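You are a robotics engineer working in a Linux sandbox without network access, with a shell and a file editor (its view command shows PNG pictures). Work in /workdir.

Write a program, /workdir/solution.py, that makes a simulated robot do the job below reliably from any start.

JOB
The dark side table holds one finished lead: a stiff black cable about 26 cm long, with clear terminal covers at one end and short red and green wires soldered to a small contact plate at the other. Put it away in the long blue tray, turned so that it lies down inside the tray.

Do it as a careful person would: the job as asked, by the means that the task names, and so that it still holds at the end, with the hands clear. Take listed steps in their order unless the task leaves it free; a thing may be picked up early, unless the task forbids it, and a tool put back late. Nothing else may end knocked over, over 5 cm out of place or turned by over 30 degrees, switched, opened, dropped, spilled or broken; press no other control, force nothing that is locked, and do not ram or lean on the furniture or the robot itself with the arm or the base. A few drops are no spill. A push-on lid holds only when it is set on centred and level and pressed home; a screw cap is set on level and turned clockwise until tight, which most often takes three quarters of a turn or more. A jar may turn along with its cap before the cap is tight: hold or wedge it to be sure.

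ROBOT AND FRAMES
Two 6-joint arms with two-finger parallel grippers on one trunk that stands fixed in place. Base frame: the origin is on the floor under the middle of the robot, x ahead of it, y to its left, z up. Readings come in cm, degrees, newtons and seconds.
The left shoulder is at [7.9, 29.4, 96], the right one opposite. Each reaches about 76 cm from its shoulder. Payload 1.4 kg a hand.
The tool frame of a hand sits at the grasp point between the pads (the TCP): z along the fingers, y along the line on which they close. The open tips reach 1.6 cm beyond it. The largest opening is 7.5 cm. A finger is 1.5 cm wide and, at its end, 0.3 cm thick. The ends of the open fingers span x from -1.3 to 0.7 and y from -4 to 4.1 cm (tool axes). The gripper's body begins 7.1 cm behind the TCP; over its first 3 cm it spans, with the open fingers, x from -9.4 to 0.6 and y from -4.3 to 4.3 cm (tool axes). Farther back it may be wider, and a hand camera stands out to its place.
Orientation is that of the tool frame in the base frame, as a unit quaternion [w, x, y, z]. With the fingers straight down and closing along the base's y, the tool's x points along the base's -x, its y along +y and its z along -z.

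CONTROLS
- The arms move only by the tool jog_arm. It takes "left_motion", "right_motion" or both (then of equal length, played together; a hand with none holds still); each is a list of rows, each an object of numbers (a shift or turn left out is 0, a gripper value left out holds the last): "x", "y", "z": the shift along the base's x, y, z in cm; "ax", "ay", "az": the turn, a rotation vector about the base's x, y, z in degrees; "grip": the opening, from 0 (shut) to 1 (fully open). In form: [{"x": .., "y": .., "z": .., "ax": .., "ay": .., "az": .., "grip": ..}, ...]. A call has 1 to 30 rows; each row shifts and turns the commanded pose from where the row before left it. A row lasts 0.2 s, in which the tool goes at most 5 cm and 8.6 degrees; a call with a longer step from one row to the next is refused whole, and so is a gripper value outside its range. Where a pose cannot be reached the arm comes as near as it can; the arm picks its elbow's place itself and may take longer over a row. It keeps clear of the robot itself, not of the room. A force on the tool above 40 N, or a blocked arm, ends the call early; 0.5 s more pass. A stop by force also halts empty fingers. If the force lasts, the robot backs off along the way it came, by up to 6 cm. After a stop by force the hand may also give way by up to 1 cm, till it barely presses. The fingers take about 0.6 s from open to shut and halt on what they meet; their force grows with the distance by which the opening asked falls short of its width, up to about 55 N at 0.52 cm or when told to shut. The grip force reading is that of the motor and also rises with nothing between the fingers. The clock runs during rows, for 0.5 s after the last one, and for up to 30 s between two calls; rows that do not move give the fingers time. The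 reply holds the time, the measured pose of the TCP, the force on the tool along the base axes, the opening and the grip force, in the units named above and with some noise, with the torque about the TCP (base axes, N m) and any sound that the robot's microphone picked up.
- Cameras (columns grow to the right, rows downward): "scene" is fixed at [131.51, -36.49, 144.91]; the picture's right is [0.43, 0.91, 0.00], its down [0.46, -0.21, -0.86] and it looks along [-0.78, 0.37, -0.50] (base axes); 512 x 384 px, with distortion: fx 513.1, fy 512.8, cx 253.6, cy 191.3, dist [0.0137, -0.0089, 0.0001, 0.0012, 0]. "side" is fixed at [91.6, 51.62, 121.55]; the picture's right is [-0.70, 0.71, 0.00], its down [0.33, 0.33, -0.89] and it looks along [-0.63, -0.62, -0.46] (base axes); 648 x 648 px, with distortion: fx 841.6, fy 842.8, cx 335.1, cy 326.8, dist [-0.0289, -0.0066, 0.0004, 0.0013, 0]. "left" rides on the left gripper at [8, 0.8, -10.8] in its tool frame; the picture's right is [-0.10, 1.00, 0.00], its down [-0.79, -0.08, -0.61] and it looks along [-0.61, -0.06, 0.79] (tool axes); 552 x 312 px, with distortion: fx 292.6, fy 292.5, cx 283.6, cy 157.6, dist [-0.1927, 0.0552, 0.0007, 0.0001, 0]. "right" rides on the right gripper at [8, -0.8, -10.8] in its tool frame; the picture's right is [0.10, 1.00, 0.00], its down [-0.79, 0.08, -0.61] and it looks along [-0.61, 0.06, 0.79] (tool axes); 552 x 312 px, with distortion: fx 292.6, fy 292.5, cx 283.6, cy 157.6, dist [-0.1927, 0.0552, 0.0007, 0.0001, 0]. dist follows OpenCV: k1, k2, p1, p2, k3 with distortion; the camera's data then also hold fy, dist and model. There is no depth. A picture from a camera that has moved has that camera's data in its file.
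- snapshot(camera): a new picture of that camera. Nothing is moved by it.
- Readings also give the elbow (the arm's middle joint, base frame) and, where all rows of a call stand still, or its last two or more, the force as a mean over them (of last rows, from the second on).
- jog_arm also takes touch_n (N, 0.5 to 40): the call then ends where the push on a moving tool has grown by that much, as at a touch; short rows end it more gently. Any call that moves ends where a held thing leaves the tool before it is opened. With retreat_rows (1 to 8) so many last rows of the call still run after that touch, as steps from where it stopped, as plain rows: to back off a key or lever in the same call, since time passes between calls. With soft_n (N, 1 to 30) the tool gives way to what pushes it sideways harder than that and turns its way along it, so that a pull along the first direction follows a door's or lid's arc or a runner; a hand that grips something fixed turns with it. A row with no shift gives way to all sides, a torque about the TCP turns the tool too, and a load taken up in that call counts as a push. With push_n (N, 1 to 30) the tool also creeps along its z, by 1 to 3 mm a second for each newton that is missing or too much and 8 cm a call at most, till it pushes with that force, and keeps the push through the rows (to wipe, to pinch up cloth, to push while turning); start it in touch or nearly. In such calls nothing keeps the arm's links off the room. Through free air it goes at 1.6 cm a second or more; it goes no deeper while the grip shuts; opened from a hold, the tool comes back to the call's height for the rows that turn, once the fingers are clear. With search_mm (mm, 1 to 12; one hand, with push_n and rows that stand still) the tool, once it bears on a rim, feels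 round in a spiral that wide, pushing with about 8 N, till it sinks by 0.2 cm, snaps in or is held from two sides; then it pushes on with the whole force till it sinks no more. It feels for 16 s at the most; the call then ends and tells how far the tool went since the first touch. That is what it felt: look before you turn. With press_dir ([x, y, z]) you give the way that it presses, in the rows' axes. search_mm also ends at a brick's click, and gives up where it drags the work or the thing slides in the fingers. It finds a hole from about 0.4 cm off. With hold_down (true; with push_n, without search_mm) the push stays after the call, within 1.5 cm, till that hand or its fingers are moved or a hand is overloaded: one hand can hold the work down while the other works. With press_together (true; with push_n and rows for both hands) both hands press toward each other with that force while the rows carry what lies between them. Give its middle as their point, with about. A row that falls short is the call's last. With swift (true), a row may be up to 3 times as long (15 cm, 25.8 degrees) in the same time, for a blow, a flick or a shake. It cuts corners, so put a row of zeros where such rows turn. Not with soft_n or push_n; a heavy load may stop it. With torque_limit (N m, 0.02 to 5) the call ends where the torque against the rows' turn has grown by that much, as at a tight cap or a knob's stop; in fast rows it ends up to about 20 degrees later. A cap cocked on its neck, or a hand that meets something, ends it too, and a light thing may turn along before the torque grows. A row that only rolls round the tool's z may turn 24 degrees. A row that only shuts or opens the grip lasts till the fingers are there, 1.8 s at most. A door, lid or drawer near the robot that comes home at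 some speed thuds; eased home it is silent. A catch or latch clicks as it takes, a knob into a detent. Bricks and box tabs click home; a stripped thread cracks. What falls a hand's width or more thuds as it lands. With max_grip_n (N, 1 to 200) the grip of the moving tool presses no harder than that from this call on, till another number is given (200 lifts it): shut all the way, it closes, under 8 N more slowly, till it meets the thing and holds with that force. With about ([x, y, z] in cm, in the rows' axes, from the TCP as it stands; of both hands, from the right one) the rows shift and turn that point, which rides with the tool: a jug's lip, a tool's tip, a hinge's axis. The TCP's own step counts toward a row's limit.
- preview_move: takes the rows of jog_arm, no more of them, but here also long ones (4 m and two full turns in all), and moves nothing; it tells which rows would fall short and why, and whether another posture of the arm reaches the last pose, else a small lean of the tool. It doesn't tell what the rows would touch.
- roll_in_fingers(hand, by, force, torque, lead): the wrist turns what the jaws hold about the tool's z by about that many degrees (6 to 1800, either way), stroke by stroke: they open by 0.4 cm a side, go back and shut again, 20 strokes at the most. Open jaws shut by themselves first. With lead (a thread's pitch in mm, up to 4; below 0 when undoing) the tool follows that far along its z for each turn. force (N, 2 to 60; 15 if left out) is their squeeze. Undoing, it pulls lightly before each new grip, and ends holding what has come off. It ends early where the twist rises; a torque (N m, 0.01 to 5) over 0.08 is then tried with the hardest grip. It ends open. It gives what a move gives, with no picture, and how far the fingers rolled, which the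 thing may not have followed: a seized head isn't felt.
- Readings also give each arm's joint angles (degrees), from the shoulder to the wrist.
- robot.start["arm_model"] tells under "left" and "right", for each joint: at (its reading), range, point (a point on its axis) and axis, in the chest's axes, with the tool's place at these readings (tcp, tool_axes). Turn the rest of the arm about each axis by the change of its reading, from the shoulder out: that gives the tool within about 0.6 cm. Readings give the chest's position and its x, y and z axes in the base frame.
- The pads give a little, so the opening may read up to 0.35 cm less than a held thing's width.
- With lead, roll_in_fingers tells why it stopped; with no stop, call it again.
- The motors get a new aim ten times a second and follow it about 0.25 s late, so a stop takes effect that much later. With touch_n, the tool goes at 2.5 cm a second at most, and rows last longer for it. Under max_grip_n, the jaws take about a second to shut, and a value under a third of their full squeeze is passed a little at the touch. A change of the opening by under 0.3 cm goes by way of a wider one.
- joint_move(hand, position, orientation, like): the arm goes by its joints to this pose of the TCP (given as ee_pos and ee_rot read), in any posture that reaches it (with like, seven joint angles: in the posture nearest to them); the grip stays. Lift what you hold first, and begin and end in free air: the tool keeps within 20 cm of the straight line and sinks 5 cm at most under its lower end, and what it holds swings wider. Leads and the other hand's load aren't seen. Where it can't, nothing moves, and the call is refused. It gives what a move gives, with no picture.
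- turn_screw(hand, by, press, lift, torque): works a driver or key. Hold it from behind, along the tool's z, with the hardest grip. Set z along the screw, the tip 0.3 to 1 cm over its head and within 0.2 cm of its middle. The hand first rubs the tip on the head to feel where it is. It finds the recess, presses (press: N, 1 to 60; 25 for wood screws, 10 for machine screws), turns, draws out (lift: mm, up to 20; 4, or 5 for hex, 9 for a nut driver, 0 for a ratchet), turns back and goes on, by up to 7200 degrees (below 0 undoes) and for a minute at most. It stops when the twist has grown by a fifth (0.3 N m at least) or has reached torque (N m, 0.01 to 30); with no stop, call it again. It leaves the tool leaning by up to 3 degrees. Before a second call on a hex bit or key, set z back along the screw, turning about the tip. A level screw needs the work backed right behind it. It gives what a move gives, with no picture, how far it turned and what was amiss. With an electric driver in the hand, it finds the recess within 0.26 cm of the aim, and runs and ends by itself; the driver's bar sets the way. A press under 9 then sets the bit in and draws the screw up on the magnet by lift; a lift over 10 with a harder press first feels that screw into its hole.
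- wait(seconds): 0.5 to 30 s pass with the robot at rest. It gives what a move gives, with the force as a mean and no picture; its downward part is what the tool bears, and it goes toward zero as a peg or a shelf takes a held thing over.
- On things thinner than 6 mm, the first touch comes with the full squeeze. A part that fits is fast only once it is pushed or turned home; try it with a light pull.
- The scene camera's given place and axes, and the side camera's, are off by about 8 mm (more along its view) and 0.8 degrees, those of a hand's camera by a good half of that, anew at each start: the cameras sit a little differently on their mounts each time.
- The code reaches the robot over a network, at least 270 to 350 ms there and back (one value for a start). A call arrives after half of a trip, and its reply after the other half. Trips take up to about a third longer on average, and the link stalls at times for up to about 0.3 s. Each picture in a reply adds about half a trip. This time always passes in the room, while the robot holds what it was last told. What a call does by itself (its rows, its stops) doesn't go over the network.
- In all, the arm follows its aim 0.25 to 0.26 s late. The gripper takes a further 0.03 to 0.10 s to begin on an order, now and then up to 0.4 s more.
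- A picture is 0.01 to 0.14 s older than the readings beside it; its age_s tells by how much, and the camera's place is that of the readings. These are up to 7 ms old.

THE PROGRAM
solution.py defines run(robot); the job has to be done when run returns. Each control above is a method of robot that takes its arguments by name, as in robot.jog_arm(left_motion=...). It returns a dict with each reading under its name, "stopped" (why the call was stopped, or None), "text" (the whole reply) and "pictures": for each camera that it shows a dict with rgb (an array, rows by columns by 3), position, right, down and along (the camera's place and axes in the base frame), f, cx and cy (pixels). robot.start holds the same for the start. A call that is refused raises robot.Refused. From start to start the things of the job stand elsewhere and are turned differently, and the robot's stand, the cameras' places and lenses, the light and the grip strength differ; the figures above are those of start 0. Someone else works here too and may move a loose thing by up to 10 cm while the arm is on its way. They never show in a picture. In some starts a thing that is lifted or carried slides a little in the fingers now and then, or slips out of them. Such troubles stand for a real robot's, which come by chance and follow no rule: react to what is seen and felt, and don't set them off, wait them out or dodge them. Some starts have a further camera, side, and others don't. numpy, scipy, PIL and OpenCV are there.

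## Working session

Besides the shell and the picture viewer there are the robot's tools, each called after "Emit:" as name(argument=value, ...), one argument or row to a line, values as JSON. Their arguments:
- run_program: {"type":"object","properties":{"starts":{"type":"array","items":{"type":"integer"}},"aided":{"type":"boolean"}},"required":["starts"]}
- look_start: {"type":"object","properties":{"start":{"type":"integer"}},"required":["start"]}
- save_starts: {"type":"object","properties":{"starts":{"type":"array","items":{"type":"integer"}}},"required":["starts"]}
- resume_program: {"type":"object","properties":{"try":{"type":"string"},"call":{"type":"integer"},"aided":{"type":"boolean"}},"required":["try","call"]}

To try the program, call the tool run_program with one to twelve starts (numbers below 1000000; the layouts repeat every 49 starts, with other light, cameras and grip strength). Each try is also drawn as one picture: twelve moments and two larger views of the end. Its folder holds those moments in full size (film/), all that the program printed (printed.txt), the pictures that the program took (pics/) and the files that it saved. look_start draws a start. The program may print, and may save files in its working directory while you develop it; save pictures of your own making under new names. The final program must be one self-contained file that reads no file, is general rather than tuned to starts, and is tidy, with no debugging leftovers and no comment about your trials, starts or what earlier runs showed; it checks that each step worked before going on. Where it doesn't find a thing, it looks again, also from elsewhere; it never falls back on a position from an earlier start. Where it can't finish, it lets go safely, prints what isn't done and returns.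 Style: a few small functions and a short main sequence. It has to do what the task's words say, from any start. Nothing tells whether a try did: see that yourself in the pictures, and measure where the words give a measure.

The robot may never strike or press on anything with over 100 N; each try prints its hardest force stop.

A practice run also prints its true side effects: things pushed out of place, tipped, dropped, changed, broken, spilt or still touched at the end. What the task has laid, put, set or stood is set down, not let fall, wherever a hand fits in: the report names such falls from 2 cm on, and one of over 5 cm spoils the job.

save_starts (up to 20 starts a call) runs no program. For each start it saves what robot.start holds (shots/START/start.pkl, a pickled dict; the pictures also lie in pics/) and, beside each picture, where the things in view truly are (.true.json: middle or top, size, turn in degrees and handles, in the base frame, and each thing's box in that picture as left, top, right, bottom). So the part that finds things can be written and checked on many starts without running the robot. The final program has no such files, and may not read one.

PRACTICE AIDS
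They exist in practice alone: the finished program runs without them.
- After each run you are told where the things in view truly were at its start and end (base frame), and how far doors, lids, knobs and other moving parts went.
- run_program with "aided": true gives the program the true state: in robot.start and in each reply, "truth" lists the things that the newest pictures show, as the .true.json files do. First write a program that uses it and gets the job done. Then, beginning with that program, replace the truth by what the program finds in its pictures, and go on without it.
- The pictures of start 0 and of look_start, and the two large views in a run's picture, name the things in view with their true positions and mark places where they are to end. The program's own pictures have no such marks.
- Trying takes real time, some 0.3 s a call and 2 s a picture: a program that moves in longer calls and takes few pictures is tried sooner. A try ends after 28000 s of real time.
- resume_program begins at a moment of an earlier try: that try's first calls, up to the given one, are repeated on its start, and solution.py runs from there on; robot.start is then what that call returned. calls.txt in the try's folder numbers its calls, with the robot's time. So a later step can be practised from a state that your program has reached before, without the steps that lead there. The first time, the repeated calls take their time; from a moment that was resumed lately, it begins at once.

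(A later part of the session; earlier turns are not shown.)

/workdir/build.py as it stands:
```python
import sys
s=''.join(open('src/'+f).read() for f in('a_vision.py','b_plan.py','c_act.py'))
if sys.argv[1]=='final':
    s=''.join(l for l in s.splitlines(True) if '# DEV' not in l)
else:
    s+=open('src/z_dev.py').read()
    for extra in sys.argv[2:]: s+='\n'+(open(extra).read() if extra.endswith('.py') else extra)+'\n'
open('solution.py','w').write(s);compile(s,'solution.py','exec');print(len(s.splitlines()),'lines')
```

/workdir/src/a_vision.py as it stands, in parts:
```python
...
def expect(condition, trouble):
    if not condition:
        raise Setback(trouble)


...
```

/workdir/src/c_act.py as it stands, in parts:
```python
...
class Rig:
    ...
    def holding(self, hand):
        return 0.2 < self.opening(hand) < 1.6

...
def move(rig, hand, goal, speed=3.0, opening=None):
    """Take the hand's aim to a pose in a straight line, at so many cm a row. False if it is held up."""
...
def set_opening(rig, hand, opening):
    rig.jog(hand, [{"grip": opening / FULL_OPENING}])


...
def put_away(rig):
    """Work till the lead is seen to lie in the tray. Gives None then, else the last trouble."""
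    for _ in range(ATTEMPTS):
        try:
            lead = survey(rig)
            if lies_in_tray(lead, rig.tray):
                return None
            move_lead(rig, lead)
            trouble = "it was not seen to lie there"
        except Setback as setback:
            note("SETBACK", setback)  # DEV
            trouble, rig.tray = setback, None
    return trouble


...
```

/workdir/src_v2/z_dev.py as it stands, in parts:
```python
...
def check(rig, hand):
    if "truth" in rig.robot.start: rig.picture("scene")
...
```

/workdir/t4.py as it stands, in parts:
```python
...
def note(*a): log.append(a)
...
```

```bash
cd /workdir && for r in runs/009_start*; do echo "== $r $(ls $r/pics | grep -c side)"; grep -E '^(match|survey|held|touch|SETBACK|STOPPED|SOUND)' $r/notes.txt | cut -c1-130; done; ls runs/009_start124; cat runs/009_start124/calls.txt | head -20
```

```text
== runs/009_start124 14
match [-0.4 -0.2  0. ] [ 2.2  1.9 -0. ]
survey [ 46.8  10.8  76.3 281.9   0.  -16.3] [ 51.3 -18.8  76.  -48.6   0.    0. ]
touch [ 0.4  0.2  0.6 -0.   0.4 -0.9] 4.23
held [ 0.3 -0.  -0.1  2.   1.7  7.1] [ 3.2 -0.2  0.3] [ 3. -1. 24.] 0.85 0.87
touch [ 0.3  0.3 -0.7 -0.1  0.1  0.6] 0.51
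match [-0.1 -0.1  0. ] [2.4 1.8 0.3]
survey [ 51.5 -19.   76.3 131.9   0.   -9.6] [ 51.3 -18.9  76.  -48.6   0.    0. ]
== runs/009_start125 14
match [ 0.1 -0.3  0. ] [-0.9  0.   0.1]
survey [ 41.3   1.1  76.3   8.1   0.  -10.8] [ 61.2 -17.5  76.   42.3   0.    0. ]
touch [ 0.3  0.1  0.3 -0.1  0.9  0.5] 4.21
held [-0.5 -0.4  0.1 -0.1  1.2 -9.1] [-0.4  0.  -0.1] [-1.  1. 20.] 0.95 0.92
touch [ 0.5  0.1 -0.   0.   1.6 -0.4] 0.46
match [-0.1  0.2  0. ] [-1.   0.1 -0.7]
survey [ 60.5 -17.4  76.3  41.3   0.  -15.5] [ 60.8 -17.3  76.   42.2   0.    0. ]
== runs/009_start126 14
match [ 0.5  0.4 -0. ] [-1.8 -1.6  0.4]
survey [ 43.5   3.3  76.3  28.5   0.  -20.4] [54.9 -7.5 76.  25.1  0.   0. ]
touch [ 0.3  0.1  0.5 -0.2  0.4  0.2] 4.18
held [-0.3  0.6 -0.   1.9 -0.3  0.5] [-2.  -0.6 -0.1] [-2.  1. 15.] 0.74 0.69
touch [ 0.3  0.2 -0.2  0.5  0.5  0. ] 0.45
match [-0.3  0.2 -0. ] [-2.2 -2.  -0.7]
survey [53.9 -6.4 76.3 28.1  0.  -2.5] [54.8 -7.2 76.  25.2  0.   0. ]
== runs/009_start127 14
match [-0.1 -0.6  0. ] [ 1.6  4.1 -0.8]
survey [ 37.5   2.5  76.3  71.2   0.  -11.6] [ 48.6 -12.6  76.   34.9   0.    0. ]
touch [ 0.1  0.2  0.4 -0.5  0.8 -0.5] 4.20
held [-0.6 -0.5  0.  -2.1  0.2 -6.2] [0.8 0.1 0. ] [0. 1. 0.] 0.81 0.88
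touch [ 0.3  0.2 -0.3 -0.   0.7  0.4] 0.47
match [ 0.3 -0.1  0. ] [ 1.4  4.3 -0.3]
survey [ 48.6 -13.   76.3  30.    0.  -10.8] [ 48.9 -12.7  76.   34.9   0.    0. ]
== runs/009_start128 14
match [-2.6  0.8  0. ] [-1.3  0.7  2.9]
survey [ 44.    1.   76.3 119.9   0.   -8.5] [ 61.5 -15.1  76.   51.3   0.    0. ]
touch [ 0.2 -0.   0.1 -0.4 -0.  -0.5] 4.20
held [-0.3  0.8  0.8  0.3 -2.8  1. ] [-1.5 -0.6 -0.8] [-1.  1. 20.] 0.52 0.67
touch [ 0.3  0.2 -0.3  0.2  0.8 -0.5] 0.47
match [-0.4 -0.1  0. ] [-1.8  0.7  2.4]
survey [ 59.8 -14.6  76.3  52.9   0.   -2.6] [ 60.7 -14.8  76.   51.3   0.    0. ]
== runs/009_start129 14
match [-0.8 -0.1 -0. ] [ 1.6  4.4 -1.3]
survey [ 52.9   1.1  76.3 200.7   0.   -8.4] [ 61.5 -11.2  76.   40.9   0.    0. ]
touch [ 0.3  0.1  0.  -0.3  0.7 -0.1] 4.22
held [ 0.1 -0.7  0.4 -0.3  0.3 -6.3] [ 1.6 -0.6 -0.5] [ 2. -1. 24.] 0.83 0.96
touch [ 0.5  0.2 -0.2 -0.4  1.3 -0.5] 0.46
match [0.5 0.7 0. ] [ 1.6  5.8 -1.9]
survey [ 62.4 -11.3  76.3 218.5   0.   -3.5] [ 62.  -10.5  76.   41.1   0.    0. ]
== runs/009_start130 14
match [-1.2  0.6 -0. ] [-0.6  0.7  0.5]
survey [ 42.1   6.1  76.3 129.3   0.    1.6] [ 52.8 -15.1  76.   38.1   0.    0. ]
touch [ 0.1  0.3  0.2 -0.  -0.1  0.9] 4.22
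held [ 0.7  0.2  0.3 -0.7 -1.1  4.4] [ 1.6 -0.3 -0.3] [ 1. -1.  5.] 0.86 0.99
touch [ 0.1  0.2 -0.2  0.1  0.5 -0.3] 0.50
match [-0.1 -0.3 -0. ] [-0.7  0.3  1.1]
survey [ 52.8 -16.   76.3 216.5   0.   -6.7] [ 52.7 -15.5  76.   38.1   0.    0. ]
== runs/009_start131 14
match [ 0.8 -0.7 -0. ] [-2.3  0.3  0.9]
survey [ 42.2   3.   76.3 216.5   0.   -0.3] [59.  -9.8 76.  44.2  0.   0. ]
touch [ 0.2  0.2  0.3 -0.3  0.6  0.4] 4.19
held [-0.4 -0.7  0.1  0.   0.1  2. ] [ 1.2 -0.4 -0.1] [ 2. -1. 20.] 0.69 0.90
touch [ 0.6  0.3  0.   0.1  1.5 -0.5] 0.50
match [ 0.1  0.2 -0. ] [-2.3  0.7  0.7]
survey [ 59.4 -10.5  76.3 223.7   0.   -7.2] [59.3 -9.4 76.  44.   0.   0. ]
calls.txt
film
film.png
log.pkl
notes.txt
pics
printed.txt
solution.py
1 1.8 s jog_arm
2 3.4 s jog_arm
3 3.8 s snapshot
4 5.5 s snapshot
5 6.9 s snapshot
6 11.6 s jog_arm
7 11.9 s snapshot
8 12.4 s snapshot
9 15.0 s snapshot
10 38.2 s jog_arm
11 39.2 s jog_arm
12 43.4 s jog_arm
13 43.7 s snapshot
14 44.2 s snapshot
15 53.9 s snapshot
16 56.6 s jog_arm
17 57.0 s snapshot
18 57.5 s snapshot
19 66.3 s snapshot
20 68.8 s jog_arm
```

View /workdir/runs/009_start124/film.png

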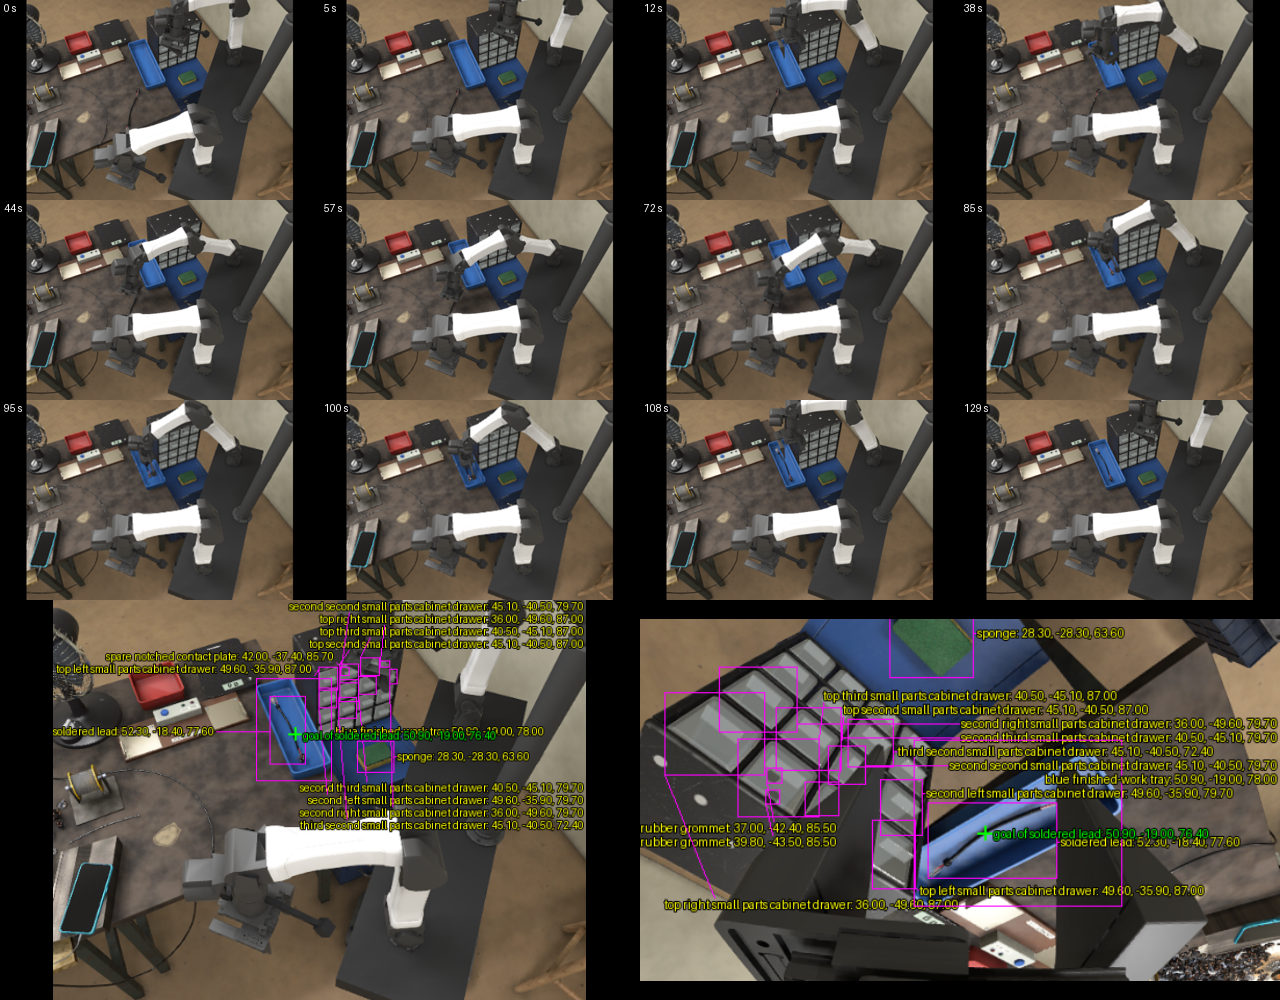

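```bash
cd /workdir && cp -r src src_v3 && cat > inj_slip.py <<'EOF'
_carry = carry; _dropped = []
def carry(rig, hand, pose, speed=2.0):
    if speed == 2.0 and not _dropped:
        seed = int(abs(rig.robot.start["pictures"]["scene"]["position"]).sum() * 1000)
        f = np.random.default_rng(seed).uniform(*_RANGE); _dropped.append(f)
        move(rig, hand, rig.aim[hand] + f * (pose - rig.aim[hand]), 2.0)
        set_opening(rig, hand, 2.0); note("INJECT drop", f); rig.robot.wait(seconds=1); set_opening(rig, hand, 0)
        check(rig, hand)
        expect(rig.holding(hand), "the lead slipped out of the fingers")
    _carry(rig, hand, pose, speed)
EOF
python3 build.py dev inj_slip.py "_RANGE=(0.3,1.0); _NOSIDE=True"
```

```text
749 lines
```

Emit:
run_program(
  starts=[34,35,36,37,38,39],
  aided=true,
)

```text
start 34: the program crashed; ended at 87 s after 40 calls; force stops 0; side effects: done lead was dropped, not set down; soldered lead was let fall 6 cm into its place; picture: runs/010_start34/film.png
truly, at the start (base frame, cm): soldered lead middle [44.4, -5.6, 77.1], turned 29.0 degrees; done tray top [57.1, -13.8, 76.4], turned -140.0 degrees; spare notched contact plate middle [45.5, -41.0, 85.7], turned -135.0 degrees; rubber grommet middle [40.5, -45.9, 85.5], turned -135.0 degrees; blue finished-work tray middle [57.1, -13.8, 78.0], turned -140.0 degrees; top left small parts cabinet drawer middle [53.2, -39.5, 87.0], slid to 0.0 (shut 0.0, open 12.5); top second small parts cabinet drawer middle [48.6, -44.0, 87.0], slid to 0.0 (shut 0.0, open 12.5); spare notched contact plate middle [48.3, -43.8, 85.7], turned -110.0 degrees; rubber grommet middle [43.4, -47.1, 85.5], turned -135.0 degrees; top third small parts cabinet drawer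 middle [44.0, -48.6, 87.0], slid to 0.0 (shut 0.0, open 12.5); sponge middle [31.8, -31.8, 63.6]; second left small parts cabinet drawer middle [53.2, -39.5, 79.7], slid to 0.0 (shut 0.0, open 12.5); second second small parts cabinet drawer middle [48.6, -44.0, 79.7], slid to 0.0 (shut 0.0, open 12.5); rubber grommet middle [44.5, -49.9, 85.5], turned -135.0 degrees; spare notched contact plate middle [51.2, -46.6, 85.7], turned -85.0 degrees; top right small parts cabinet drawer middle [39.5, -53.2, 87.0], slid to 0.0 (shut 0.0, open 12.5)
truly, at the end (base frame, cm): soldered lead middle [54.9, -12.7, 77.1], turned 43.0 degrees; done tray top [57.1, -13.8, 76.4], turned -140.0 degrees; rubber grommet middle [40.5, -45.9, 85.5], turned -135.0 degrees; rubber grommet middle [43.4, -47.1, 85.5], turned -135.0 degrees; top second small parts cabinet drawer middle [48.6, -44.0, 87.0], slid to 0.0 (shut 0.0, open 12.5); top third small parts cabinet drawer middle [44.0, -48.6, 87.0], slid to 0.0 (shut 0.0, open 12.5); top left small parts cabinet drawer middle [53.2, -39.5, 87.0], slid to 0.0 (shut 0.0, open 12.5); top right small parts cabinet drawer middle [39.5, -53.2, 87.0], slid to 0.0 (shut 0.0, open 12.5); second second small parts cabinet drawer middle [48.6, -44.0, 79.7], slid to 0.0 (shut 0.0, open 12.5); second third small parts cabinet drawer middle [44.0, -48.6, 79.7], slid to 0.0 (shut 0.0, open 12.5); second left small parts cabinet drawer middle [53.2, -39.5, 79.7], slid to 0.0 (shut 0.0, open 12.5); second right small parts cabinet drawer middle [39.5, -53.2, 79.7], slid to 0.0 (shut 0.0, open 12.5); sponge middle [31.8, -31.8, 63.6]; blue finished-work tray middle [57.1, -13.8, 78.0], turned -140.0 degrees; third second small parts cabinet drawer middle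 [48.6, -44.0, 72.4], slid to 0.0 (shut 0.0, open 12.5); third third small parts cabinet drawer middle [44.0, -48.6, 72.4], slid to 0.0 (shut 0.0, open 12.5)
truly, parts that move: top left small parts cabinet drawer slides from 0 (shut) to 125 (open) mm: 0 at the start, 0 to 0 on the way, 0 at the end; top second small parts cabinet drawer slides from 0 (shut) to 125 (open) mm: 0 at the start, 0 to 0 on the way, 0 at the end; top third small parts cabinet drawer slides from 0 (shut) to 125 (open) mm: 0 at the start, 0 to 0 on the way, 0 at the end; second left small parts cabinet drawer slides from 0 (shut) to 125 (open) mm: 0 at the start, 0 to 0 on the way, 0 at the end; second second small parts cabinet drawer slides from 0 (shut) to 125 (open) mm: 0 at the start, 0 to 0 on the way, 0 at the end; top right small parts cabinet drawer slides from 0 (shut) to 125 (open) mm: 0 at the start, 0 to 0 on the way, 0 at the end; second third small parts cabinet drawer slides from 0 (shut) to 125 (open) mm: 0 at the start, 0 to 0 on the way, 0 at the end; second right small parts cabinet drawer slides from 0 (shut) to 125 (open) mm: 0 at the start, 0 to 0 on the way, 0 at the end
The lead lies in the tray.
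Traceback (most recent call last):
  File "solution.py", line 735, in run
    _pk.dump(_LOG, open("log.pkl", "wb"))
    ~~~~~~~~^^^^^^^^^^^^^^^^^^^^^^^^^^^^^
_pickle.PicklingError: Can't pickle <class '<run_path>.Setback'>: import of module '<run_path>' failed

start 35: the program crashed; ended at 156 s after 73 calls; force stops 0; side effects: none; picture: runs/010_start35/film.png
truly, at the start (base frame, cm): soldered lead middle [32.9, -3.2, 77.2], turned 157.0 degrees; done tray top [55.5, -12.4, 76.4], turned -135.0 degrees; spare notched contact plate middle [38.4, -41.0, 85.7], turned -135.0 degrees; top left small parts cabinet drawer middle [46.1, -39.5, 87.0], slid to 0.0 (shut 0.0, open 12.5); top second small parts cabinet drawer middle [41.5, -44.0, 87.0], slid to 0.0 (shut 0.0, open 12.5); rubber grommet middle [33.5, -45.9, 85.5], turned -135.0 degrees; rubber grommet middle [36.3, -47.1, 85.5], turned -135.0 degrees; second left small parts cabinet drawer middle [46.1, -39.5, 79.7], slid to 0.0 (shut 0.0, open 12.5); top third small parts cabinet drawer middle [37.0, -48.6, 87.0], slid to 0.0 (shut 0.0, open 12.5); second second small parts cabinet drawer middle [41.5, -44.0, 79.7], slid to 0.0 (shut 0.0, open 12.5); second third small parts cabinet drawer middle [37.0, -48.6, 79.7], slid to 0.0 (shut 0.0, open 12.5); top right small parts cabinet drawer middle [32.4, -53.2, 87.0], slid to 0.0 (shut 0.0, open 12.5); third left small parts cabinet drawer middle [46.1, -39.5, 72.4], slid to 0.0 (shut 0.0, open 12.5); third second small parts cabinet drawer middle [41.5, -44.0, 72.4], slid to 0.0 (shut 0.0, open 12.5); second right small parts cabinet drawer middle [32.4, -53.2, 79.7], slid to 0.0 (shut 0.0, open 12.5); blue finished-work tray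 middle [55.5, -12.4, 78.0], turned -135.0 degrees
truly, at the end (base frame, cm): soldered lead middle [54.7, -11.8, 77.6], turned -141.0 degrees; done tray top [55.4, -12.4, 76.4], turned -135.0 degrees; spare notched contact plate middle [38.4, -41.0, 85.7], turned -135.0 degrees; rubber grommet middle [33.5, -45.9, 85.5], turned -135.0 degrees; top left small parts cabinet drawer middle [46.1, -39.5, 87.0], slid to 0.0 (shut 0.0, open 12.5); top second small parts cabinet drawer middle [41.5, -44.0, 87.0], slid to 0.0 (shut 0.0, open 12.5); spare notched contact plate middle [41.3, -43.8, 85.7], turned -110.0 degrees; rubber grommet middle [36.3, -47.1, 85.5], turned -135.0 degrees; top third small parts cabinet drawer middle [37.0, -48.6, 87.0], slid to 0.0 (shut 0.0, open 12.5); top right small parts cabinet drawer middle [32.4, -53.2, 87.0], slid to 0.0 (shut 0.0, open 12.5); second left small parts cabinet drawer middle [46.1, -39.5, 79.7], slid to 0.0 (shut 0.0, open 12.5); second second small parts cabinet drawer middle [41.5, -44.0, 79.7], slid to 0.0 (shut 0.0, open 12.5); second third small parts cabinet drawer middle [37.0, -48.6, 79.7], slid to 0.0 (shut 0.0, open 12.5); second right small parts cabinet drawer middle [32.4, -53.2, 79.7], slid to 0.0 (shut 0.0, open 12.5); third left small parts cabinet drawer middle [46.1, -39.5, 72.4], slid to 0.0 (shut 0.0, open 12.5); third second small parts cabinet drawer middle [41.5, -44.0, 72.4], slid to 0.0 (shut 0.0, open 12.5)
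truly, parts that move: top left small parts cabinet drawer slides from 0 (shut) to 125 (open) mm: 0 at the start, 0 to 0 on the way, 0 at the end; top second small parts cabinet drawer slides from 0 (shut) to 125 (open) mm: 0 at the start, 0 to 0 on the way, 0 at the end; second left small parts cabinet drawer slides from 0 (shut) to 125 (open) mm: 0 at the start, 0 to 0 on the way, 0 at the end; top third small parts cabinet drawer slides from 0 (shut) to 125 (open) mm: 0 at the start, 0 to 0 on the way, 0 at the end; second second small parts cabinet drawer slides from 0 (shut) to 125 (open) mm: 0 at the start, 0 to 0 on the way, 0 at the end; second third small parts cabinet drawer slides from 0 (shut) to 125 (open) mm: 0 at the start, 0 to 0 on the way, 0 at the end; top right small parts cabinet drawer slides from 0 (shut) to 125 (open) mm: 0 at the start, 0 to 0 on the way, 0 at the end; third left small parts cabinet drawer slides from 0 (shut) to 125 (open) mm: 0 at the start, 0 to 0 on the way, 0 at the end
The lead lies in the tray.
Traceback (most recent call last):
  File "solution.py", line 735, in run
    _pk.dump(_LOG, open("log.pkl", "wb"))
    ~~~~~~~~^^^^^^^^^^^^^^^^^^^^^^^^^^^^^
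_pickle.PicklingError: Can't pickle <class '<run_path>.Setback'>: import of module '<run_path>' failed

start 36: the program crashed; ended at 149 s after 70 calls; force stops 0; side effects: none; picture: runs/010_start36/film.png
truly, at the start (base frame, cm): soldered lead middle [37.0, 4.2, 77.0], turned 151.0 degrees; done tray top [59.0, -8.8, 76.4], turned -135.0 degrees; spare notched contact plate middle [42.0, -37.4, 85.7], turned -135.0 degrees; rubber grommet middle [37.0, -42.4, 85.5], turned -135.0 degrees; top left small parts cabinet drawer middle [49.6, -35.9, 87.0], slid to 0.0 (shut 0.0, open 12.5); top second small parts cabinet drawer middle [45.1, -40.5, 87.0], slid to 0.0 (shut 0.0, open 12.5); spare notched contact plate middle [44.8, -40.3, 85.7], turned -110.0 degrees; rubber grommet middle [39.8, -43.5, 85.5], turned -135.0 degrees; top third small parts cabinet drawer middle [40.5, -45.1, 87.0], slid to 0.0 (shut 0.0, open 12.5); second left small parts cabinet drawer middle [49.6, -35.9, 79.7], slid to 0.0 (shut 0.0, open 12.5); second second small parts cabinet drawer middle [45.1, -40.5, 79.7], slid to 0.0 (shut 0.0, open 12.5); rubber grommet middle [41.0, -46.4, 85.5], turned -135.0 degrees; top right small parts cabinet drawer middle [35.9, -49.6, 87.0], slid to 0.0 (shut 0.0, open 12.5); second third small parts cabinet drawer middle [40.5, -45.1, 79.7], slid to 0.0 (shut 0.0, open 12.5); sponge middle [28.3, -28.3, 63.6]; blue finished-work tray middle [59.0, -8.8, 78.0], turned -135.0 degrees
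truly, at the end (base frame, cm): soldered lead middle [59.5, -9.8, 77.7], turned -128.0 degrees; done tray top [59.3, -8.8, 76.4], turned -135.0 degrees; rubber grommet middle [37.0, -42.4, 85.5], turned -135.0 degrees; rubber grommet middle [39.8, -43.5, 85.5], turned -135.0 degrees; top second small parts cabinet drawer middle [45.1, -40.5, 87.0], slid to 0.0 (shut 0.0, open 12.5); top third small parts cabinet drawer middle [40.5, -45.1, 87.0], slid to 0.0 (shut 0.0, open 12.5); top left small parts cabinet drawer middle [49.6, -35.9, 87.0], slid to 0.0 (shut 0.0, open 12.5); top right small parts cabinet drawer middle [35.9, -49.6, 87.0], slid to 0.0 (shut 0.0, open 12.5); second second small parts cabinet drawer middle [45.1, -40.5, 79.7], slid to 0.0 (shut 0.0, open 12.5); second third small parts cabinet drawer middle [40.5, -45.1, 79.7], slid to 0.0 (shut 0.0, open 12.5); second left small parts cabinet drawer middle [49.6, -35.9, 79.7], slid to 0.0 (shut 0.0, open 12.5); second right small parts cabinet drawer middle [35.9, -49.6, 79.7], slid to 0.0 (shut 0.0, open 12.5); sponge middle [28.3, -28.3, 63.6]; third second small parts cabinet drawer middle [45.1, -40.5, 72.4], slid to 0.0 (shut 0.0, open 12.5); third third small parts cabinet drawer middle [40.5, -45.1, 72.4], slid to 0.0 (shut 0.0, open 12.5); third left small parts cabinet drawer middle [49.6, -35.9, 72.4], slid to 0.0 (shut 0.0, open 12.5)
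truly, parts that move: top left small parts cabinet drawer slides from 0 (shut) to 125 (open) mm: 0 at the start, 0 to 0 on the way, 0 at the end; top second small parts cabinet drawer slides from 0 (shut) to 125 (open) mm: 0 at the start, 0 to 0 on the way, 0 at the end; top third small parts cabinet drawer slides from 0 (shut) to 125 (open) mm: 0 at the start, 0 to 0 on the way, 0 at the end; second left small parts cabinet drawer slides from 0 (shut) to 125 (open) mm: 0 at the start, 0 to 0 on the way, 0 at the end; second second small parts cabinet drawer slides from 0 (shut) to 125 (open) mm: 0 at the start, 0 to 0 on the way, 0 at the end; top right small parts cabinet drawer slides from 0 (shut) to 125 (open) mm: 0 at the start, 0 to 0 on the way, 0 at the end; second third small parts cabinet drawer slides from 0 (shut) to 125 (open) mm: 0 at the start, 0 to 0 on the way, 0 at the end; second right small parts cabinet drawer slides from 0 (shut) to 125 (open) mm: 0 at the start, 0 to 0 on the way, 0 at the end
The lead lies in the tray.
Traceback (most recent call last):
  File "solution.py", line 735, in run
    _pk.dump(_LOG, open("log.pkl", "wb"))
    ~~~~~~~~^^^^^^^^^^^^^^^^^^^^^^^^^^^^^
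_pickle.PicklingError: Can't pickle <class '<run_path>.Setback'>: import of module '<run_path>' failed

start 37: the program crashed; ended at 567 s after 185 calls; force stops 0; side effects: none; picture: runs/010_start37/film.png
truly, at the start (base frame, cm): soldered lead middle [38.0, 16.4, 76.8], turned -151.0 degrees; done tray top [49.1, 0.9, 76.4], turned -151.0 degrees; blue finished-work tray middle [49.1, 0.9, 78.0], turned -151.0 degrees; spare notched contact plate middle [42.0, -37.4, 85.7], turned -135.0 degrees; top left small parts cabinet drawer middle [49.6, -35.9, 87.0], slid to 0.0 (shut 0.0, open 12.5); sponge middle [28.3, -28.3, 63.6]; spare notched contact plate middle [44.8, -40.2, 85.7], turned -110.0 degrees; top second small parts cabinet drawer middle [45.1, -40.5, 87.0], slid to 0.0 (shut 0.0, open 12.5); second left small parts cabinet drawer middle [49.6, -35.9, 79.7], slid to 0.0 (shut 0.0, open 12.5); second second small parts cabinet drawer middle [45.1, -40.5, 79.7], slid to 0.0 (shut 0.0, open 12.5); top third small parts cabinet drawer middle [40.5, -45.1, 87.0], slid to 0.0 (shut 0.0, open 12.5); spare notched contact plate middle [47.6, -43.1, 85.7], turned -85.0 degrees; third left small parts cabinet drawer middle [49.6, -35.9, 72.4], slid to 0.0 (shut 0.0, open 12.5); second third small parts cabinet drawer middle [40.5, -45.1, 79.7], slid to 0.0 (shut 0.0, open 12.5)
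truly, at the end (base frame, cm): soldered lead middle [49.8, 0.5, 77.7], turned -144.0 degrees; done tray top [49.1, 0.8, 76.4], turned -151.0 degrees; spare notched contact plate middle [42.0, -37.4, 85.7], turned -135.0 degrees; rubber grommet middle [37.0, -42.4, 85.5], turned -135.0 degrees; rubber grommet middle [39.8, -43.5, 85.5], turned -135.0 degrees; top second small parts cabinet drawer middle [45.1, -40.5, 87.0], slid to 0.0 (shut 0.0, open 12.5); top third small parts cabinet drawer middle [40.5, -45.1, 87.0], slid to 0.0 (shut 0.0, open 12.5); top left small parts cabinet drawer middle [49.6, -35.9, 87.0], slid to 0.0 (shut 0.0, open 12.5); top right small parts cabinet drawer middle [36.0, -49.6, 87.0], slid to 0.0 (shut 0.0, open 12.5); second second small parts cabinet drawer middle [45.1, -40.5, 79.7], slid to 0.0 (shut 0.0, open 12.5); second third small parts cabinet drawer middle [40.5, -45.1, 79.7], slid to 0.0 (shut 0.0, open 12.5); second left small parts cabinet drawer middle [49.6, -35.9, 79.7], slid to 0.0 (shut 0.0, open 12.5); second right small parts cabinet drawer middle [36.0, -49.6, 79.7], slid to 0.0 (shut 0.0, open 12.5); third second small parts cabinet drawer middle [45.1, -40.5, 72.4], slid to 0.0 (shut 0.0, open 12.5); sponge middle [28.3, -28.3, 63.6]; third third small parts cabinet drawer middle [40.5, -45.1, 72.4], slid to 0.0 (shut 0.0, open 12.5)
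truly, parts that move: top left small parts cabinet drawer slides from 0 (shut) to 125 (open) mm: 0 at the start, 0 to 0 on the way, 0 at the end; top second small parts cabinet drawer slides from 0 (shut) to 125 (open) mm: 0 at the start, 0 to 0 on the way, 0 at the end; second left small parts cabinet drawer slides from 0 (shut) to 125 (open) mm: 0 at the start, 0 to 0 on the way, 0 at the end; second second small parts cabinet drawer slides from 0 (shut) to 125 (open) mm: 0 at the start, 0 to 0 on the way, 0 at the end; top third small parts cabinet drawer slides from 0 (shut) to 125 (open) mm: 0 at the start, 0 to 0 on the way, 0 at the end; third left small parts cabinet drawer slides from 0 (shut) to 125 (open) mm: 0 at the start, 0 to 0 on the way, 0 at the end; second third small parts cabinet drawer slides from 0 (shut) to 125 (open) mm: 0 at the start, 0 to 0 on the way, 0 at the end; top right small parts cabinet drawer slides from 0 (shut) to 125 (open) mm: 0 at the start, 0 to 0 on the way, 0 at the end
Not done: the lead is not put away in the tray (the lead was not found).
Traceback (most recent call last):
  File "solution.py", line 735, in run
    _pk.dump(_LOG, open("log.pkl", "wb"))
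    ~~~~~~~~^^^^^^^^^^^^^^^^^^^^^^^^^^^^^
_pickle.PicklingError: Can't pickle <class '<run_path>.Setback'>: import of module '<run_path>' failed

start 38: the program crashed; ended at 152 s after 76 calls; force stops 0; side effects: none; picture: runs/010_start38/film.png
truly, at the start (base frame, cm): soldered lead middle [43.1, 0.4, 76.8], turned -108.0 degrees; done tray top [62.6, -5.3, 76.4], turned -135.0 degrees; spare notched contact plate middle [45.5, -33.9, 85.7], turned -135.0 degrees; rubber grommet middle [40.5, -38.9, 85.5], turned -135.0 degrees; top left small parts cabinet drawer middle [53.2, -32.4, 87.0], slid to 0.0 (shut 0.0, open 12.5); top second small parts cabinet drawer middle [48.6, -37.0, 87.0], slid to 0.0 (shut 0.0, open 12.5); spare notched contact plate middle [48.4, -36.7, 85.7], turned -110.0 degrees; rubber grommet middle [43.4, -40.0, 85.5], turned -135.0 degrees; top third small parts cabinet drawer middle [44.1, -41.5, 87.0], slid to 0.0 (shut 0.0, open 12.5); second left small parts cabinet drawer middle [53.2, -32.4, 79.7], slid to 0.0 (shut 0.0, open 12.5); second second small parts cabinet drawer middle [48.6, -37.0, 79.7], slid to 0.0 (shut 0.0, open 12.5); top right small parts cabinet drawer middle [39.5, -46.1, 87.0], slid to 0.0 (shut 0.0, open 12.5); second third small parts cabinet drawer middle [44.1, -41.5, 79.7], slid to 0.0 (shut 0.0, open 12.5); sponge middle [31.8, -24.7, 63.6]; second right small parts cabinet drawer middle [39.5, -46.1, 79.7], slid to 0.0 (shut 0.0, open 12.5); blue finished-work tray middle [62.6, -5.3, 78.0], turned -135.0 degrees
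truly, at the end (base frame, cm): soldered lead middle [64.2, -7.3, 77.7], turned -134.0 degrees; done tray top [62.9, -6.0, 76.4], turned -139.0 degrees; rubber grommet middle [40.5, -38.9, 85.5], turned -135.0 degrees; rubber grommet middle [43.4, -40.0, 85.5], turned -135.0 degrees; top third small parts cabinet drawer middle [44.1, -41.5, 87.0], slid to 0.0 (shut 0.0, open 12.5); top second small parts cabinet drawer middle [48.6, -37.0, 87.0], slid to 0.0 (shut 0.0, open 12.5); top right small parts cabinet drawer middle [39.5, -46.1, 87.0], slid to 0.0 (shut 0.0, open 12.5); top left small parts cabinet drawer middle [53.2, -32.4, 87.0], slid to 0.0 (shut 0.0, open 12.5); second third small parts cabinet drawer middle [44.1, -41.5, 79.7], slid to 0.0 (shut 0.0, open 12.5); second second small parts cabinet drawer middle [48.6, -37.0, 79.7], slid to 0.0 (shut 0.0, open 12.5); second right small parts cabinet drawer middle [39.5, -46.1, 79.7], slid to 0.0 (shut 0.0, open 12.5); second left small parts cabinet drawer middle [53.2, -32.4, 79.7], slid to 0.0 (shut 0.0, open 12.5); sponge middle [31.8, -24.7, 63.6]; third third small parts cabinet drawer middle [44.1, -41.5, 72.4], slid to 0.0 (shut 0.0, open 12.5); third second small parts cabinet drawer middle [48.6, -37.0, 72.4], slid to 0.0 (shut 0.0, open 12.5); third right small parts cabinet drawer middle [39.5, -46.1, 72.4], slid to 0.0 (shut 0.0, open 12.5)
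truly, parts that move: top left small parts cabinet drawer slides from 0 (shut) to 125 (open) mm: 0 at the start, 0 to 0 on the way, 0 at the end; top second small parts cabinet drawer slides from 0 (shut) to 125 (open) mm: 0 at the start, 0 to 0 on the way, 0 at the end; top third small parts cabinet drawer slides from 0 (shut) to 125 (open) mm: 0 at the start, 0 to 0 on the way, 0 at the end; second left small parts cabinet drawer slides from 0 (shut) to 125 (open) mm: 0 at the start, 0 to 0 on the way, 0 at the end; second second small parts cabinet drawer slides from 0 (shut) to 125 (open) mm: 0 at the start, 0 to 0 on the way, 0 at the end; top right small parts cabinet drawer slides from 0 (shut) to 125 (open) mm: 0 at the start, 0 to 0 on the way, 0 at the end; second third small parts cabinet drawer slides from 0 (shut) to 125 (open) mm: 0 at the start, 0 to 0 on the way, 0 at the end; second right small parts cabinet drawer slides from 0 (shut) to 125 (open) mm: 0 at the start, 0 to 0 on the way, 0 at the end
The lead lies in the tray.
Traceback (most recent call last):
  File "solution.py", line 735, in run
    _pk.dump(_LOG, open("log.pkl", "wb"))
    ~~~~~~~~^^^^^^^^^^^^^^^^^^^^^^^^^^^^^
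_pickle.PicklingError: Can't pickle <class '<run_path>.Setback'>: import of module '<run_path>' failed

start 39: the program crashed; ended at 84 s after 39 calls; force stops 0; side effects: soldered lead was let fall 3 cm into its place; picture: runs/010_start39/film.png
truly, at the start (base frame, cm): soldered lead middle [52.9, 4.6, 77.2], turned 63.0 degrees; done tray top [59.0, -8.8, 76.4], turned -135.0 degrees; spare notched contact plate middle [42.0, -37.4, 85.7], turned -135.0 degrees; top left small parts cabinet drawer middle [49.6, -35.9, 87.0], slid to 0.0 (shut 0.0, open 12.5); top second small parts cabinet drawer middle [45.1, -40.5, 87.0], slid to 0.0 (shut 0.0, open 12.5); spare notched contact plate middle [44.8, -40.3, 85.7], turned -110.0 degrees; rubber grommet middle [37.0, -42.4, 85.5], turned -135.0 degrees; rubber grommet middle [39.8, -43.5, 85.5], turned -135.0 degrees; second left small parts cabinet drawer middle [49.6, -35.9, 79.7], slid to 0.0 (shut 0.0, open 12.5); top third small parts cabinet drawer middle [40.5, -45.1, 87.0], slid to 0.0 (shut 0.0, open 12.5); second second small parts cabinet drawer middle [45.1, -40.5, 79.7], slid to 0.0 (shut 0.0, open 12.5); second third small parts cabinet drawer middle [40.5, -45.1, 79.7], slid to 0.0 (shut 0.0, open 12.5); blue finished-work tray middle [59.0, -8.8, 78.0], turned -135.0 degrees; top right small parts cabinet drawer middle [35.9, -49.6, 87.0], slid to 0.0 (shut 0.0, open 12.5); third left small parts cabinet drawer middle [49.6, -35.9, 72.4], slid to 0.0 (shut 0.0, open 12.5); third second small parts cabinet drawer middle [45.1, -40.5, 72.4], slid to 0.0 (shut 0.0, open 12.5)
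truly, at the end (base frame, cm): soldered lead middle [59.2, -6.4, 77.6], turned 33.0 degrees; done tray top [59.0, -8.8, 76.4], turned -135.0 degrees; spare notched contact plate middle [42.0, -37.4, 85.7], turned -135.0 degrees; rubber grommet middle [37.0, -42.4, 85.5], turned -135.0 degrees; rubber grommet middle [39.8, -43.5, 85.5], turned -135.0 degrees; top second small parts cabinet drawer middle [45.1, -40.5, 87.0], slid to 0.0 (shut 0.0, open 12.5); top third small parts cabinet drawer middle [40.5, -45.1, 87.0], slid to 0.0 (shut 0.0, open 12.5); spare notched contact plate middle [44.8, -40.3, 85.7], turned -110.0 degrees; top left small parts cabinet drawer middle [49.6, -35.9, 87.0], slid to 0.0 (shut 0.0, open 12.5); top right small parts cabinet drawer middle [35.9, -49.6, 87.0], slid to 0.0 (shut 0.0, open 12.5); second second small parts cabinet drawer middle [45.1, -40.5, 79.7], slid to 0.0 (shut 0.0, open 12.5); second third small parts cabinet drawer middle [40.5, -45.1, 79.7], slid to 0.0 (shut 0.0, open 12.5); second left small parts cabinet drawer middle [49.6, -35.9, 79.7], slid to 0.0 (shut 0.0, open 12.5); second right small parts cabinet drawer middle [35.9, -49.6, 79.7], slid to 0.0 (shut 0.0, open 12.5); sponge middle [28.3, -28.3, 63.6]; third second small parts cabinet drawer middle [45.1, -40.5, 72.4], slid to 0.0 (shut 0.0, open 12.5)
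truly, parts that move: top left small parts cabinet drawer slides from 0 (shut) to 125 (open) mm: 0 at the start, 0 to 0 on the way, 0 at the end; top second small parts cabinet drawer slides from 0 (shut) to 125 (open) mm: 0 at the start, 0 to 0 on the way, 0 at the end; second left small parts cabinet drawer slides from 0 (shut) to 125 (open) mm: 0 at the start, 0 to 0 on the way, 0 at the end; top third small parts cabinet drawer slides from 0 (shut) to 125 (open) mm: 0 at the start, 0 to 0 on the way, 0 at the end; second second small parts cabinet drawer slides from 0 (shut) to 125 (open) mm: 0 at the start, 0 to 0 on the way, 0 at the end; second third small parts cabinet drawer slides from 0 (shut) to 125 (open) mm: 0 at the start, 0 to 0 on the way, 0 at the end; top right small parts cabinet drawer slides from 0 (shut) to 125 (open) mm: 0 at the start, 0 to 0 on the way, 0 at the end; third left small parts cabinet drawer slides from 0 (shut) to 125 (open) mm: 0 at the start, 0 to 0 on the way, 0 at the end
The lead lies in the tray.
Traceback (most recent call last):
  File "solution.py", line 735, in run
    _pk.dump(_LOG, open("log.pkl", "wb"))
    ~~~~~~~~^^^^^^^^^^^^^^^^^^^^^^^^^^^^^
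_pickle.PicklingError: Can't pickle <class '<run_path>.Setback'>: import of module '<run_path>' failed
```

```bash
cd /workdir && sed -i 's/note("SETBACK", setback)/note("SETBACK", str(setback))/' src/c_act.py && for r in 34 35 36 38 39; do echo "== $r"; grep -v -E '^(move|tray fit|lead fit|put|match)' runs/010_start$r/notes.txt | cut -c1-150 | sed -n '/INJECT/,$p'; done; echo == 37; grep -v -E '^(move|tray fit|put|match)' runs/010_start37/notes.txt | cut -c1-150 | sed -n '/INJECT/,$p' | head -24; ls runs/010_start37/pics | grep png | sed -n 10,24p
```

```text
== 34
INJECT drop 0.76
   TRUTH 29 ([54.9, -12.7, 77.1], 43.0, 174) ([57.1, -13.8, 78.0], -140.0, 0)
SETBACK the lead slipped out of the fingers
survey [ 54.7 -12.1  76.3  43.8   0.  -25.6] [ 57.3 -13.2  76.   39.9   0.    0. ]
== 35
INJECT drop 0.56
   TRUTH 29 ([44.6, -5.8, 77.2], -149.0, 55) ([55.5, -12.4, 78.0], -135.0, 0)
SETBACK the lead slipped out of the fingers
survey [ 45.3  -6.7  76.3 213.8   0.    0.6] [ 55.3 -12.2  76.   44.    0.    0. ]
plan direct 3.11 right [ 2. -1. 10.] [43.6 -7.7 76.3 28.6 10.   0. ] [ 54.2 -13.9  76.7  38.8  10.   -5. ]
hover [-0.1  0.1 -0.5 -0.9 -1.1  0. ] [ 2.1 -1.  10. ] 0.86
hover [-0.2  0.2 -0.7 -0.5 -1.9  0. ] [ 2.8 -1.  10. ] 0.95
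touch [0.2 0.1 0.1 0.4 0.7 0.3] 4.20
shut 0.51 [43.5 -7.  76.3 27.3 10.9  0.8]
   TRUTH 56 ([43.7, -5.6, 83.2], -151.0, 55) ([55.5, -12.4, 78.0], -135.0, 0)
   TRUTH 58 ([54.4, -11.2, 84.0], -140.0, 60) ([55.5, -12.4, 78.0], -135.0, 0)
   TRUTH 59 ([54.4, -11.3, 84.0], -140.0, 60) ([55.5, -12.4, 78.0], -135.0, 0)
held [-0.3 -0.3 -0.  -1.3 -0.4 -1.3] [ 1.6 -0.1  0. ] [ 2. -1. 10.] 0.81 0.94
touch [ 0.6  0.5  0.1  0.4  1.7 -0.2] 0.51
   TRUTH 67 ([54.7, -11.7, 77.9], -141.0, 59) ([55.4, -12.4, 78.0], -135.0, 0)
   TRUTH 71 ([54.7, -11.8, 77.6], -141.0, 54) ([55.4, -12.4, 78.0], -135.0, 0)
survey [ 55.6 -12.4  76.3 222.2   0.    1.3] [ 55.7 -11.9  76.   44.1   0.    0. ]
== 36
INJECT drop 0.36
   TRUTH 28 ([44.6, -4.4, 77.3], -162.0, 57) ([59.0, -8.8, 78.0], -135.0, 0)
SETBACK the lead slipped out of the fingers
survey [  45.    -2.5   76.3  187.4    0.  -119.3] [59.7 -8.2 76.  43.8  0.   0. ]
plan direct 5.13 right [ 1. -1. 24.] [44.  -2.6 76.3  9.4 24.   0. ] [58.5 -8.5 76.7 45.8 24.  -5. ]
hover [-0.2  1.4  0.7  3.6 -2.4  0. ] [ 3.6 -1.  24. ] 0.90
hover [-0.   0.3  0.4  0.3 -2.3  0. ] [ 3.5 -1.  24. ] 0.96
touch [ 0.4  0.1  1.  -0.6  0.7  0.3] 4.16
shut 0.48 [44.3 -0.5 77.2 13.2 25.3  1.1]
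   TRUTH 53 ([43.6, -4.1, 83.2], -159.0, 56) ([59.0, -8.8, 78.0], -135.0, 0)
   TRUTH 55 ([58.8, -10.4, 83.9], -127.0, 55) ([59.0, -8.8, 78.0], -135.0, 0)
   TRUTH 56 ([58.8, -10.5, 83.9], -127.0, 55) ([59.0, -8.8, 78.0], -135.0, 0)
held [-1.  -0.9  0.4  1.6 -1.9  8.4] [-0.4  0.3  0.2] [ 1. -1. 24.] 0.82 0.80
touch [ 0.7  0.2  0.2 -0.2  1.6 -0.2] 0.48
   TRUTH 64 ([59.4, -9.6, 78.0], -128.0, 50) ([59.3, -8.8, 78.0], -135.0, 0)
   TRUTH 68 ([59.5, -9.8, 77.7], -128.0, 57) ([59.3, -8.8, 78.0], -135.0, 0)
survey [  58.8   -8.6   76.3  223.6    0.  -110.7] [59.9 -8.1 76.  43.7  0.   0. ]
== 38
INJECT drop 0.45
   TRUTH 29 ([52.9, -1.2, 77.3], -147.0, 57) ([62.6, -5.3, 78.0], -135.0, 0)
SETBACK the lead slipped out of the fingers
   TRUTH 35 ([52.9, -1.2, 77.3], -147.0, 57) None
   TRUTH 38 ([52.9, -1.2, 77.3], -147.0, 57) ([62.6, -5.3, 78.0], -135.0, 0)
survey [ 52.5  -0.7  76.3 207.4   0.  -87.9] [62.7 -5.8 76.  45.6  0.   0. ]
plan direct 7.13 right [ 3. -1. 24.] [49.9 -2.1 76.5 29.4 24.   0. ] [ 60.   -8.   76.9  47.5  24.  -10. ]
hover [-0.1  0.2 -0.3 -1.3 -3.5  0. ] [ 4. -1. 24.] 0.91
hover [-0.2  0.3 -0.3 -0.9 -3.5  0. ] [ 3.7 -1.  24. ] 0.98
touch [0.2 0.2 0.3 0.4 0.5 0.3] 4.15
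shut 0.47 [50.1 -1.2 76.5 27.4 25.2  0.4]
   TRUTH 56 ([52.2, -1.9, 83.1], -149.0, 46) ([63.3, -6.4, 78.0], -138.0, 0)
   TRUTH 58 ([62.2, -6.4, 84.6], -130.0, 36) ([63.3, -6.4, 78.0], -138.0, 0)
   TRUTH 59 ([62.3, -6.4, 84.6], -130.0, 36) ([63.3, -6.4, 78.0], -138.0, 0)
held [-0.7 -0.9 -0.1 -2.4 -0.8  0.8] [ 1.9 -0.3 -0. ] [ 3. -1. 24.] 0.87 0.96
   TRUTH 61 ([63.7, -7.3, 84.5], -138.0, 27) ([63.3, -6.4, 78.0], -138.0, 0)
held [ 0.  -0.1 -0.1 -3.8 -0.3  4.7] [ 1.8 -0.2  0.1] [ 1.9 -1.  24. ] 0.87 0.94
touch [ 0.5  0.3  0.  -0.5  1.3 -0.4] 0.47
   TRUTH 70 ([63.8, -6.9, 78.3], -138.0, 26) ([63.3, -6.5, 78.0], -138.0, 0)
   TRUTH 74 ([64.2, -7.3, 77.7], -134.0, 57) ([62.9, -6.0, 78.0], -139.0, 0)
survey [  63.5   -6.5   76.3  218.6    0.  -121.8] [63.4 -5.9 76.  41.3  0.   0. ]
== 39
INJECT drop 0.67
   TRUTH 28 ([59.2, -6.4, 77.6], 33.0, 55) ([59.0, -8.8, 78.0], -135.0, 0)
SETBACK the lead slipped out of the fingers
survey [ 59.3  -5.6  76.3  37.4   0.  -13.1] [59.7 -8.9 76.  45.2  0.   0. ]
== 37
INJECT drop 0.77
   TRUTH 30 ([42.5, 11.2, 77.3], -151.0, 57) ([49.1, 0.9, 78.0], -151.0, 0)
SETBACK the lead slipped out of the fingers
lead fit [  41.    14.9   76.5  201.7   -0.4 -107.7] [[93.0, 72.0, 66.0], [46.0, 74.0, 58.0]]
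survey [  41.    14.9   76.3  201.7    0.  -107.7] [48.5  3.4 76.  28.8  0.   0. ]
plan direct 2.27 left [ 0. -1.  0.] [41.  14.9 76.3 21.9  0.   0. ] [48.3  4.  76.7 29.   0.  -5. ]
lead fit [ 41.2  14.6  76.5 201.7  -0.1 -97.1] [[94.0, 67.0, 67.0]]
lead fit [  42.2   13.3   75.7  201.3   -1.9 -119.3] [[87.0, 24.0, 45.0]]
hover [ 0.7 -1.8 -0.6  0.9 -1.9  0. ] [ 0.6 -1.   0. ] 0.87
lead fit [ 41.3  14.6  76.4 201.8  -0.6 -92.3] [[96.0, 68.0, 67.0]]
lead fit [  42.8   13.    75.8  201.5   -3.  -122.7] [[86.0, 22.0, 38.0]]
hover [ 0.1 -0.4 -0.4  1.  -3.   0. ] [ 1.1 -1.   0. ] 0.86
touch [ 0.3 -0.   0.1 -0.1  0.5 -0.5] 4.23
shut 0.48 [41.5 13.7 76.4 23.7 -0.   2.1]
   TRUTH 58 ([42.0, 11.6, 83.5], -149.0, 60) ([49.1, 0.9, 78.0], -151.0, 0)
   TRUTH 60 ([48.7, 2.9, 84.4], -144.0, 54) ([49.1, 0.9, 78.0], -151.0, 0)
lead fit [  48.2    4.3   83.4  208.3   -1.1 -109.1] [[81.0, 71.0, 65.0]]
held [-0.1  0.1  0.3 -0.3 -1.1 -1.4] [-0.1  0.3  0.2] [ 0. -1.  0.] 0.81 0.71
   TRUTH 63 ([49.8, 1.0, 84.1], -145.0, 49) ([49.1, 0.9, 78.0], -151.0, 0)
lead fit [  49.7    2.2   83.3  208.    -1.7 -103.4] [[74.0, 76.0, 25.0]]
held [ 0.   0.1  0.5 -0.4 -1.7  4.2] [-0.   0.5  0.2] [-0.1 -1.   0. ] 0.74 0.76
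touch [ 0.4 -0.  -0.1 -0.   0.8 -0.3] 0.48
   TRUTH 72 ([49.5, 1.0, 78.1], -145.0, 50) ([49.1, 0.8, 78.0], -151.0, 0)
   TRUTH 77 ([49.8, 0.5, 77.7], -144.0, 57) ([49.1, 0.8, 78.0], -151.0, 0)
015_left.png
018_scene.png
019_left.png
028_left.png
031_scene.png
037_scene.png
039_scene.png
044_scene.png
045_scene.png
047_scene.png
048_right.png
054_scene.png
055_left.png
058_scene.png
059_left.png
```

```bash
cd /workdir && grep -E '^(lead fit|survey|match|SETB)' runs/010_start37/notes.txt | cut -c1-150 | tail -n +16 | head -14; grep -E '^(match|survey)' runs/010_start37/notes.txt | head -4; ls runs/010_start37/pics | grep png | sed -n 25,40p | tr '\n' ' '; cat mont.py
```

```text
lead fit [  48.2    4.3   83.4  208.3   -1.1 -109.1] [[81.0, 71.0, 65.0]]
lead fit [  49.7    2.2   83.3  208.    -1.7 -103.4] [[74.0, 76.0, 25.0]]
match [-0.1  0.3 -0. ] [-1.1 -2.5  2. ]
lead fit [  48.     4.4   76.5  208.8   -0.2 -109.9] [[99.0, 37.0, 68.0], [94.0, 26.0, 48.0]]
survey None [48.5  3.6 76.  28.7  0.   0. ]
lead fit [  48.2    4.3   76.8  209.1   -0.9 -107.2] [[99.0, 38.0, 69.0], [98.0, 26.0, 42.0]]
survey None [48.6  3.6 76.  28.8  0.   0. ]
lead fit [  47.9    4.3   76.5  208.4    0.6 -108.6] [[99.0, 38.0, 69.0], [97.0, 28.0, 56.0]]
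survey None [48.6  3.6 76.  28.8  0.   0. ]
SETBACK the lead was not found
match [-0.6  1.5 -0. ] [-1.2 -3.1  4.3]
lead fit [  48.4    3.5   76.5  208.6    0.5 -109.7] [[99.0, 39.0, 68.0], [94.0, 34.0, 50.0]]
survey None [48.9  2.8 76.  28.9  0.   0. ]
lead fit [  48.7    3.3   76.8  209.    -0.7 -101.6] [[99.0, 38.0, 71.0], [96.0, 22.0, 44.0]]
match [-0.8  2.1 -0. ] [-1.1 -2.4  2.6]
survey [ 38.2  17.9  76.3 216.1   0.   26.2] [48.7  3.4 76.  28.9  0.   0. ]
match [-0.9  2.1 -0. ] [-1.1 -2.9  2.4]
survey [  41.    14.9   76.3  201.7    0.  -107.7] [48.5  3.4 76.  28.8  0.   0. ]
067_left.png 071_scene.png 073_scene.png 074_left.png 076_scene.png 077_left.png 086_scene.png 092_scene.png 093_right.png 097_scene.png 098_left.png 102_scene.png 103_right.png 106_scene.png 107_scene.png 109_scene.png import sys,cv2,numpy as np
def mont(ims,cols,out,w=None):
    h=max(i.shape[0] for i in ims);W=max(i.shape[1] for i in ims)
    rows=(len(ims)+cols-1)//cols
    M=np.zeros((rows*h,cols*W,3),np.uint8)
    for k,i in enumerate(ims):
        M[k//cols*h:k//cols*h+i.shape[0],k%cols*W:k%cols*W+i.shape[1]]=i
    if w: M=cv2.resize(M,(w,int(M.shape[0]*w/M.shape[1])),interpolation=cv2.INTER_AREA)
    cv2.imwrite(out,M)
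def lab(i,t):
    i=i.copy();cv2.putText(i,str(t),(4,18),0,0.6,(0,255,255),2);return i
if __name__=='__main__':
    cam=sys.argv[1];a,b=int(sys.argv[2]),int(sys.argv[3])
    mont([lab(cv2.imread(f'shots/{n}/pics/000_{cam}.png'),n) for n in range(a,b)],4,'m.png',2048)
```

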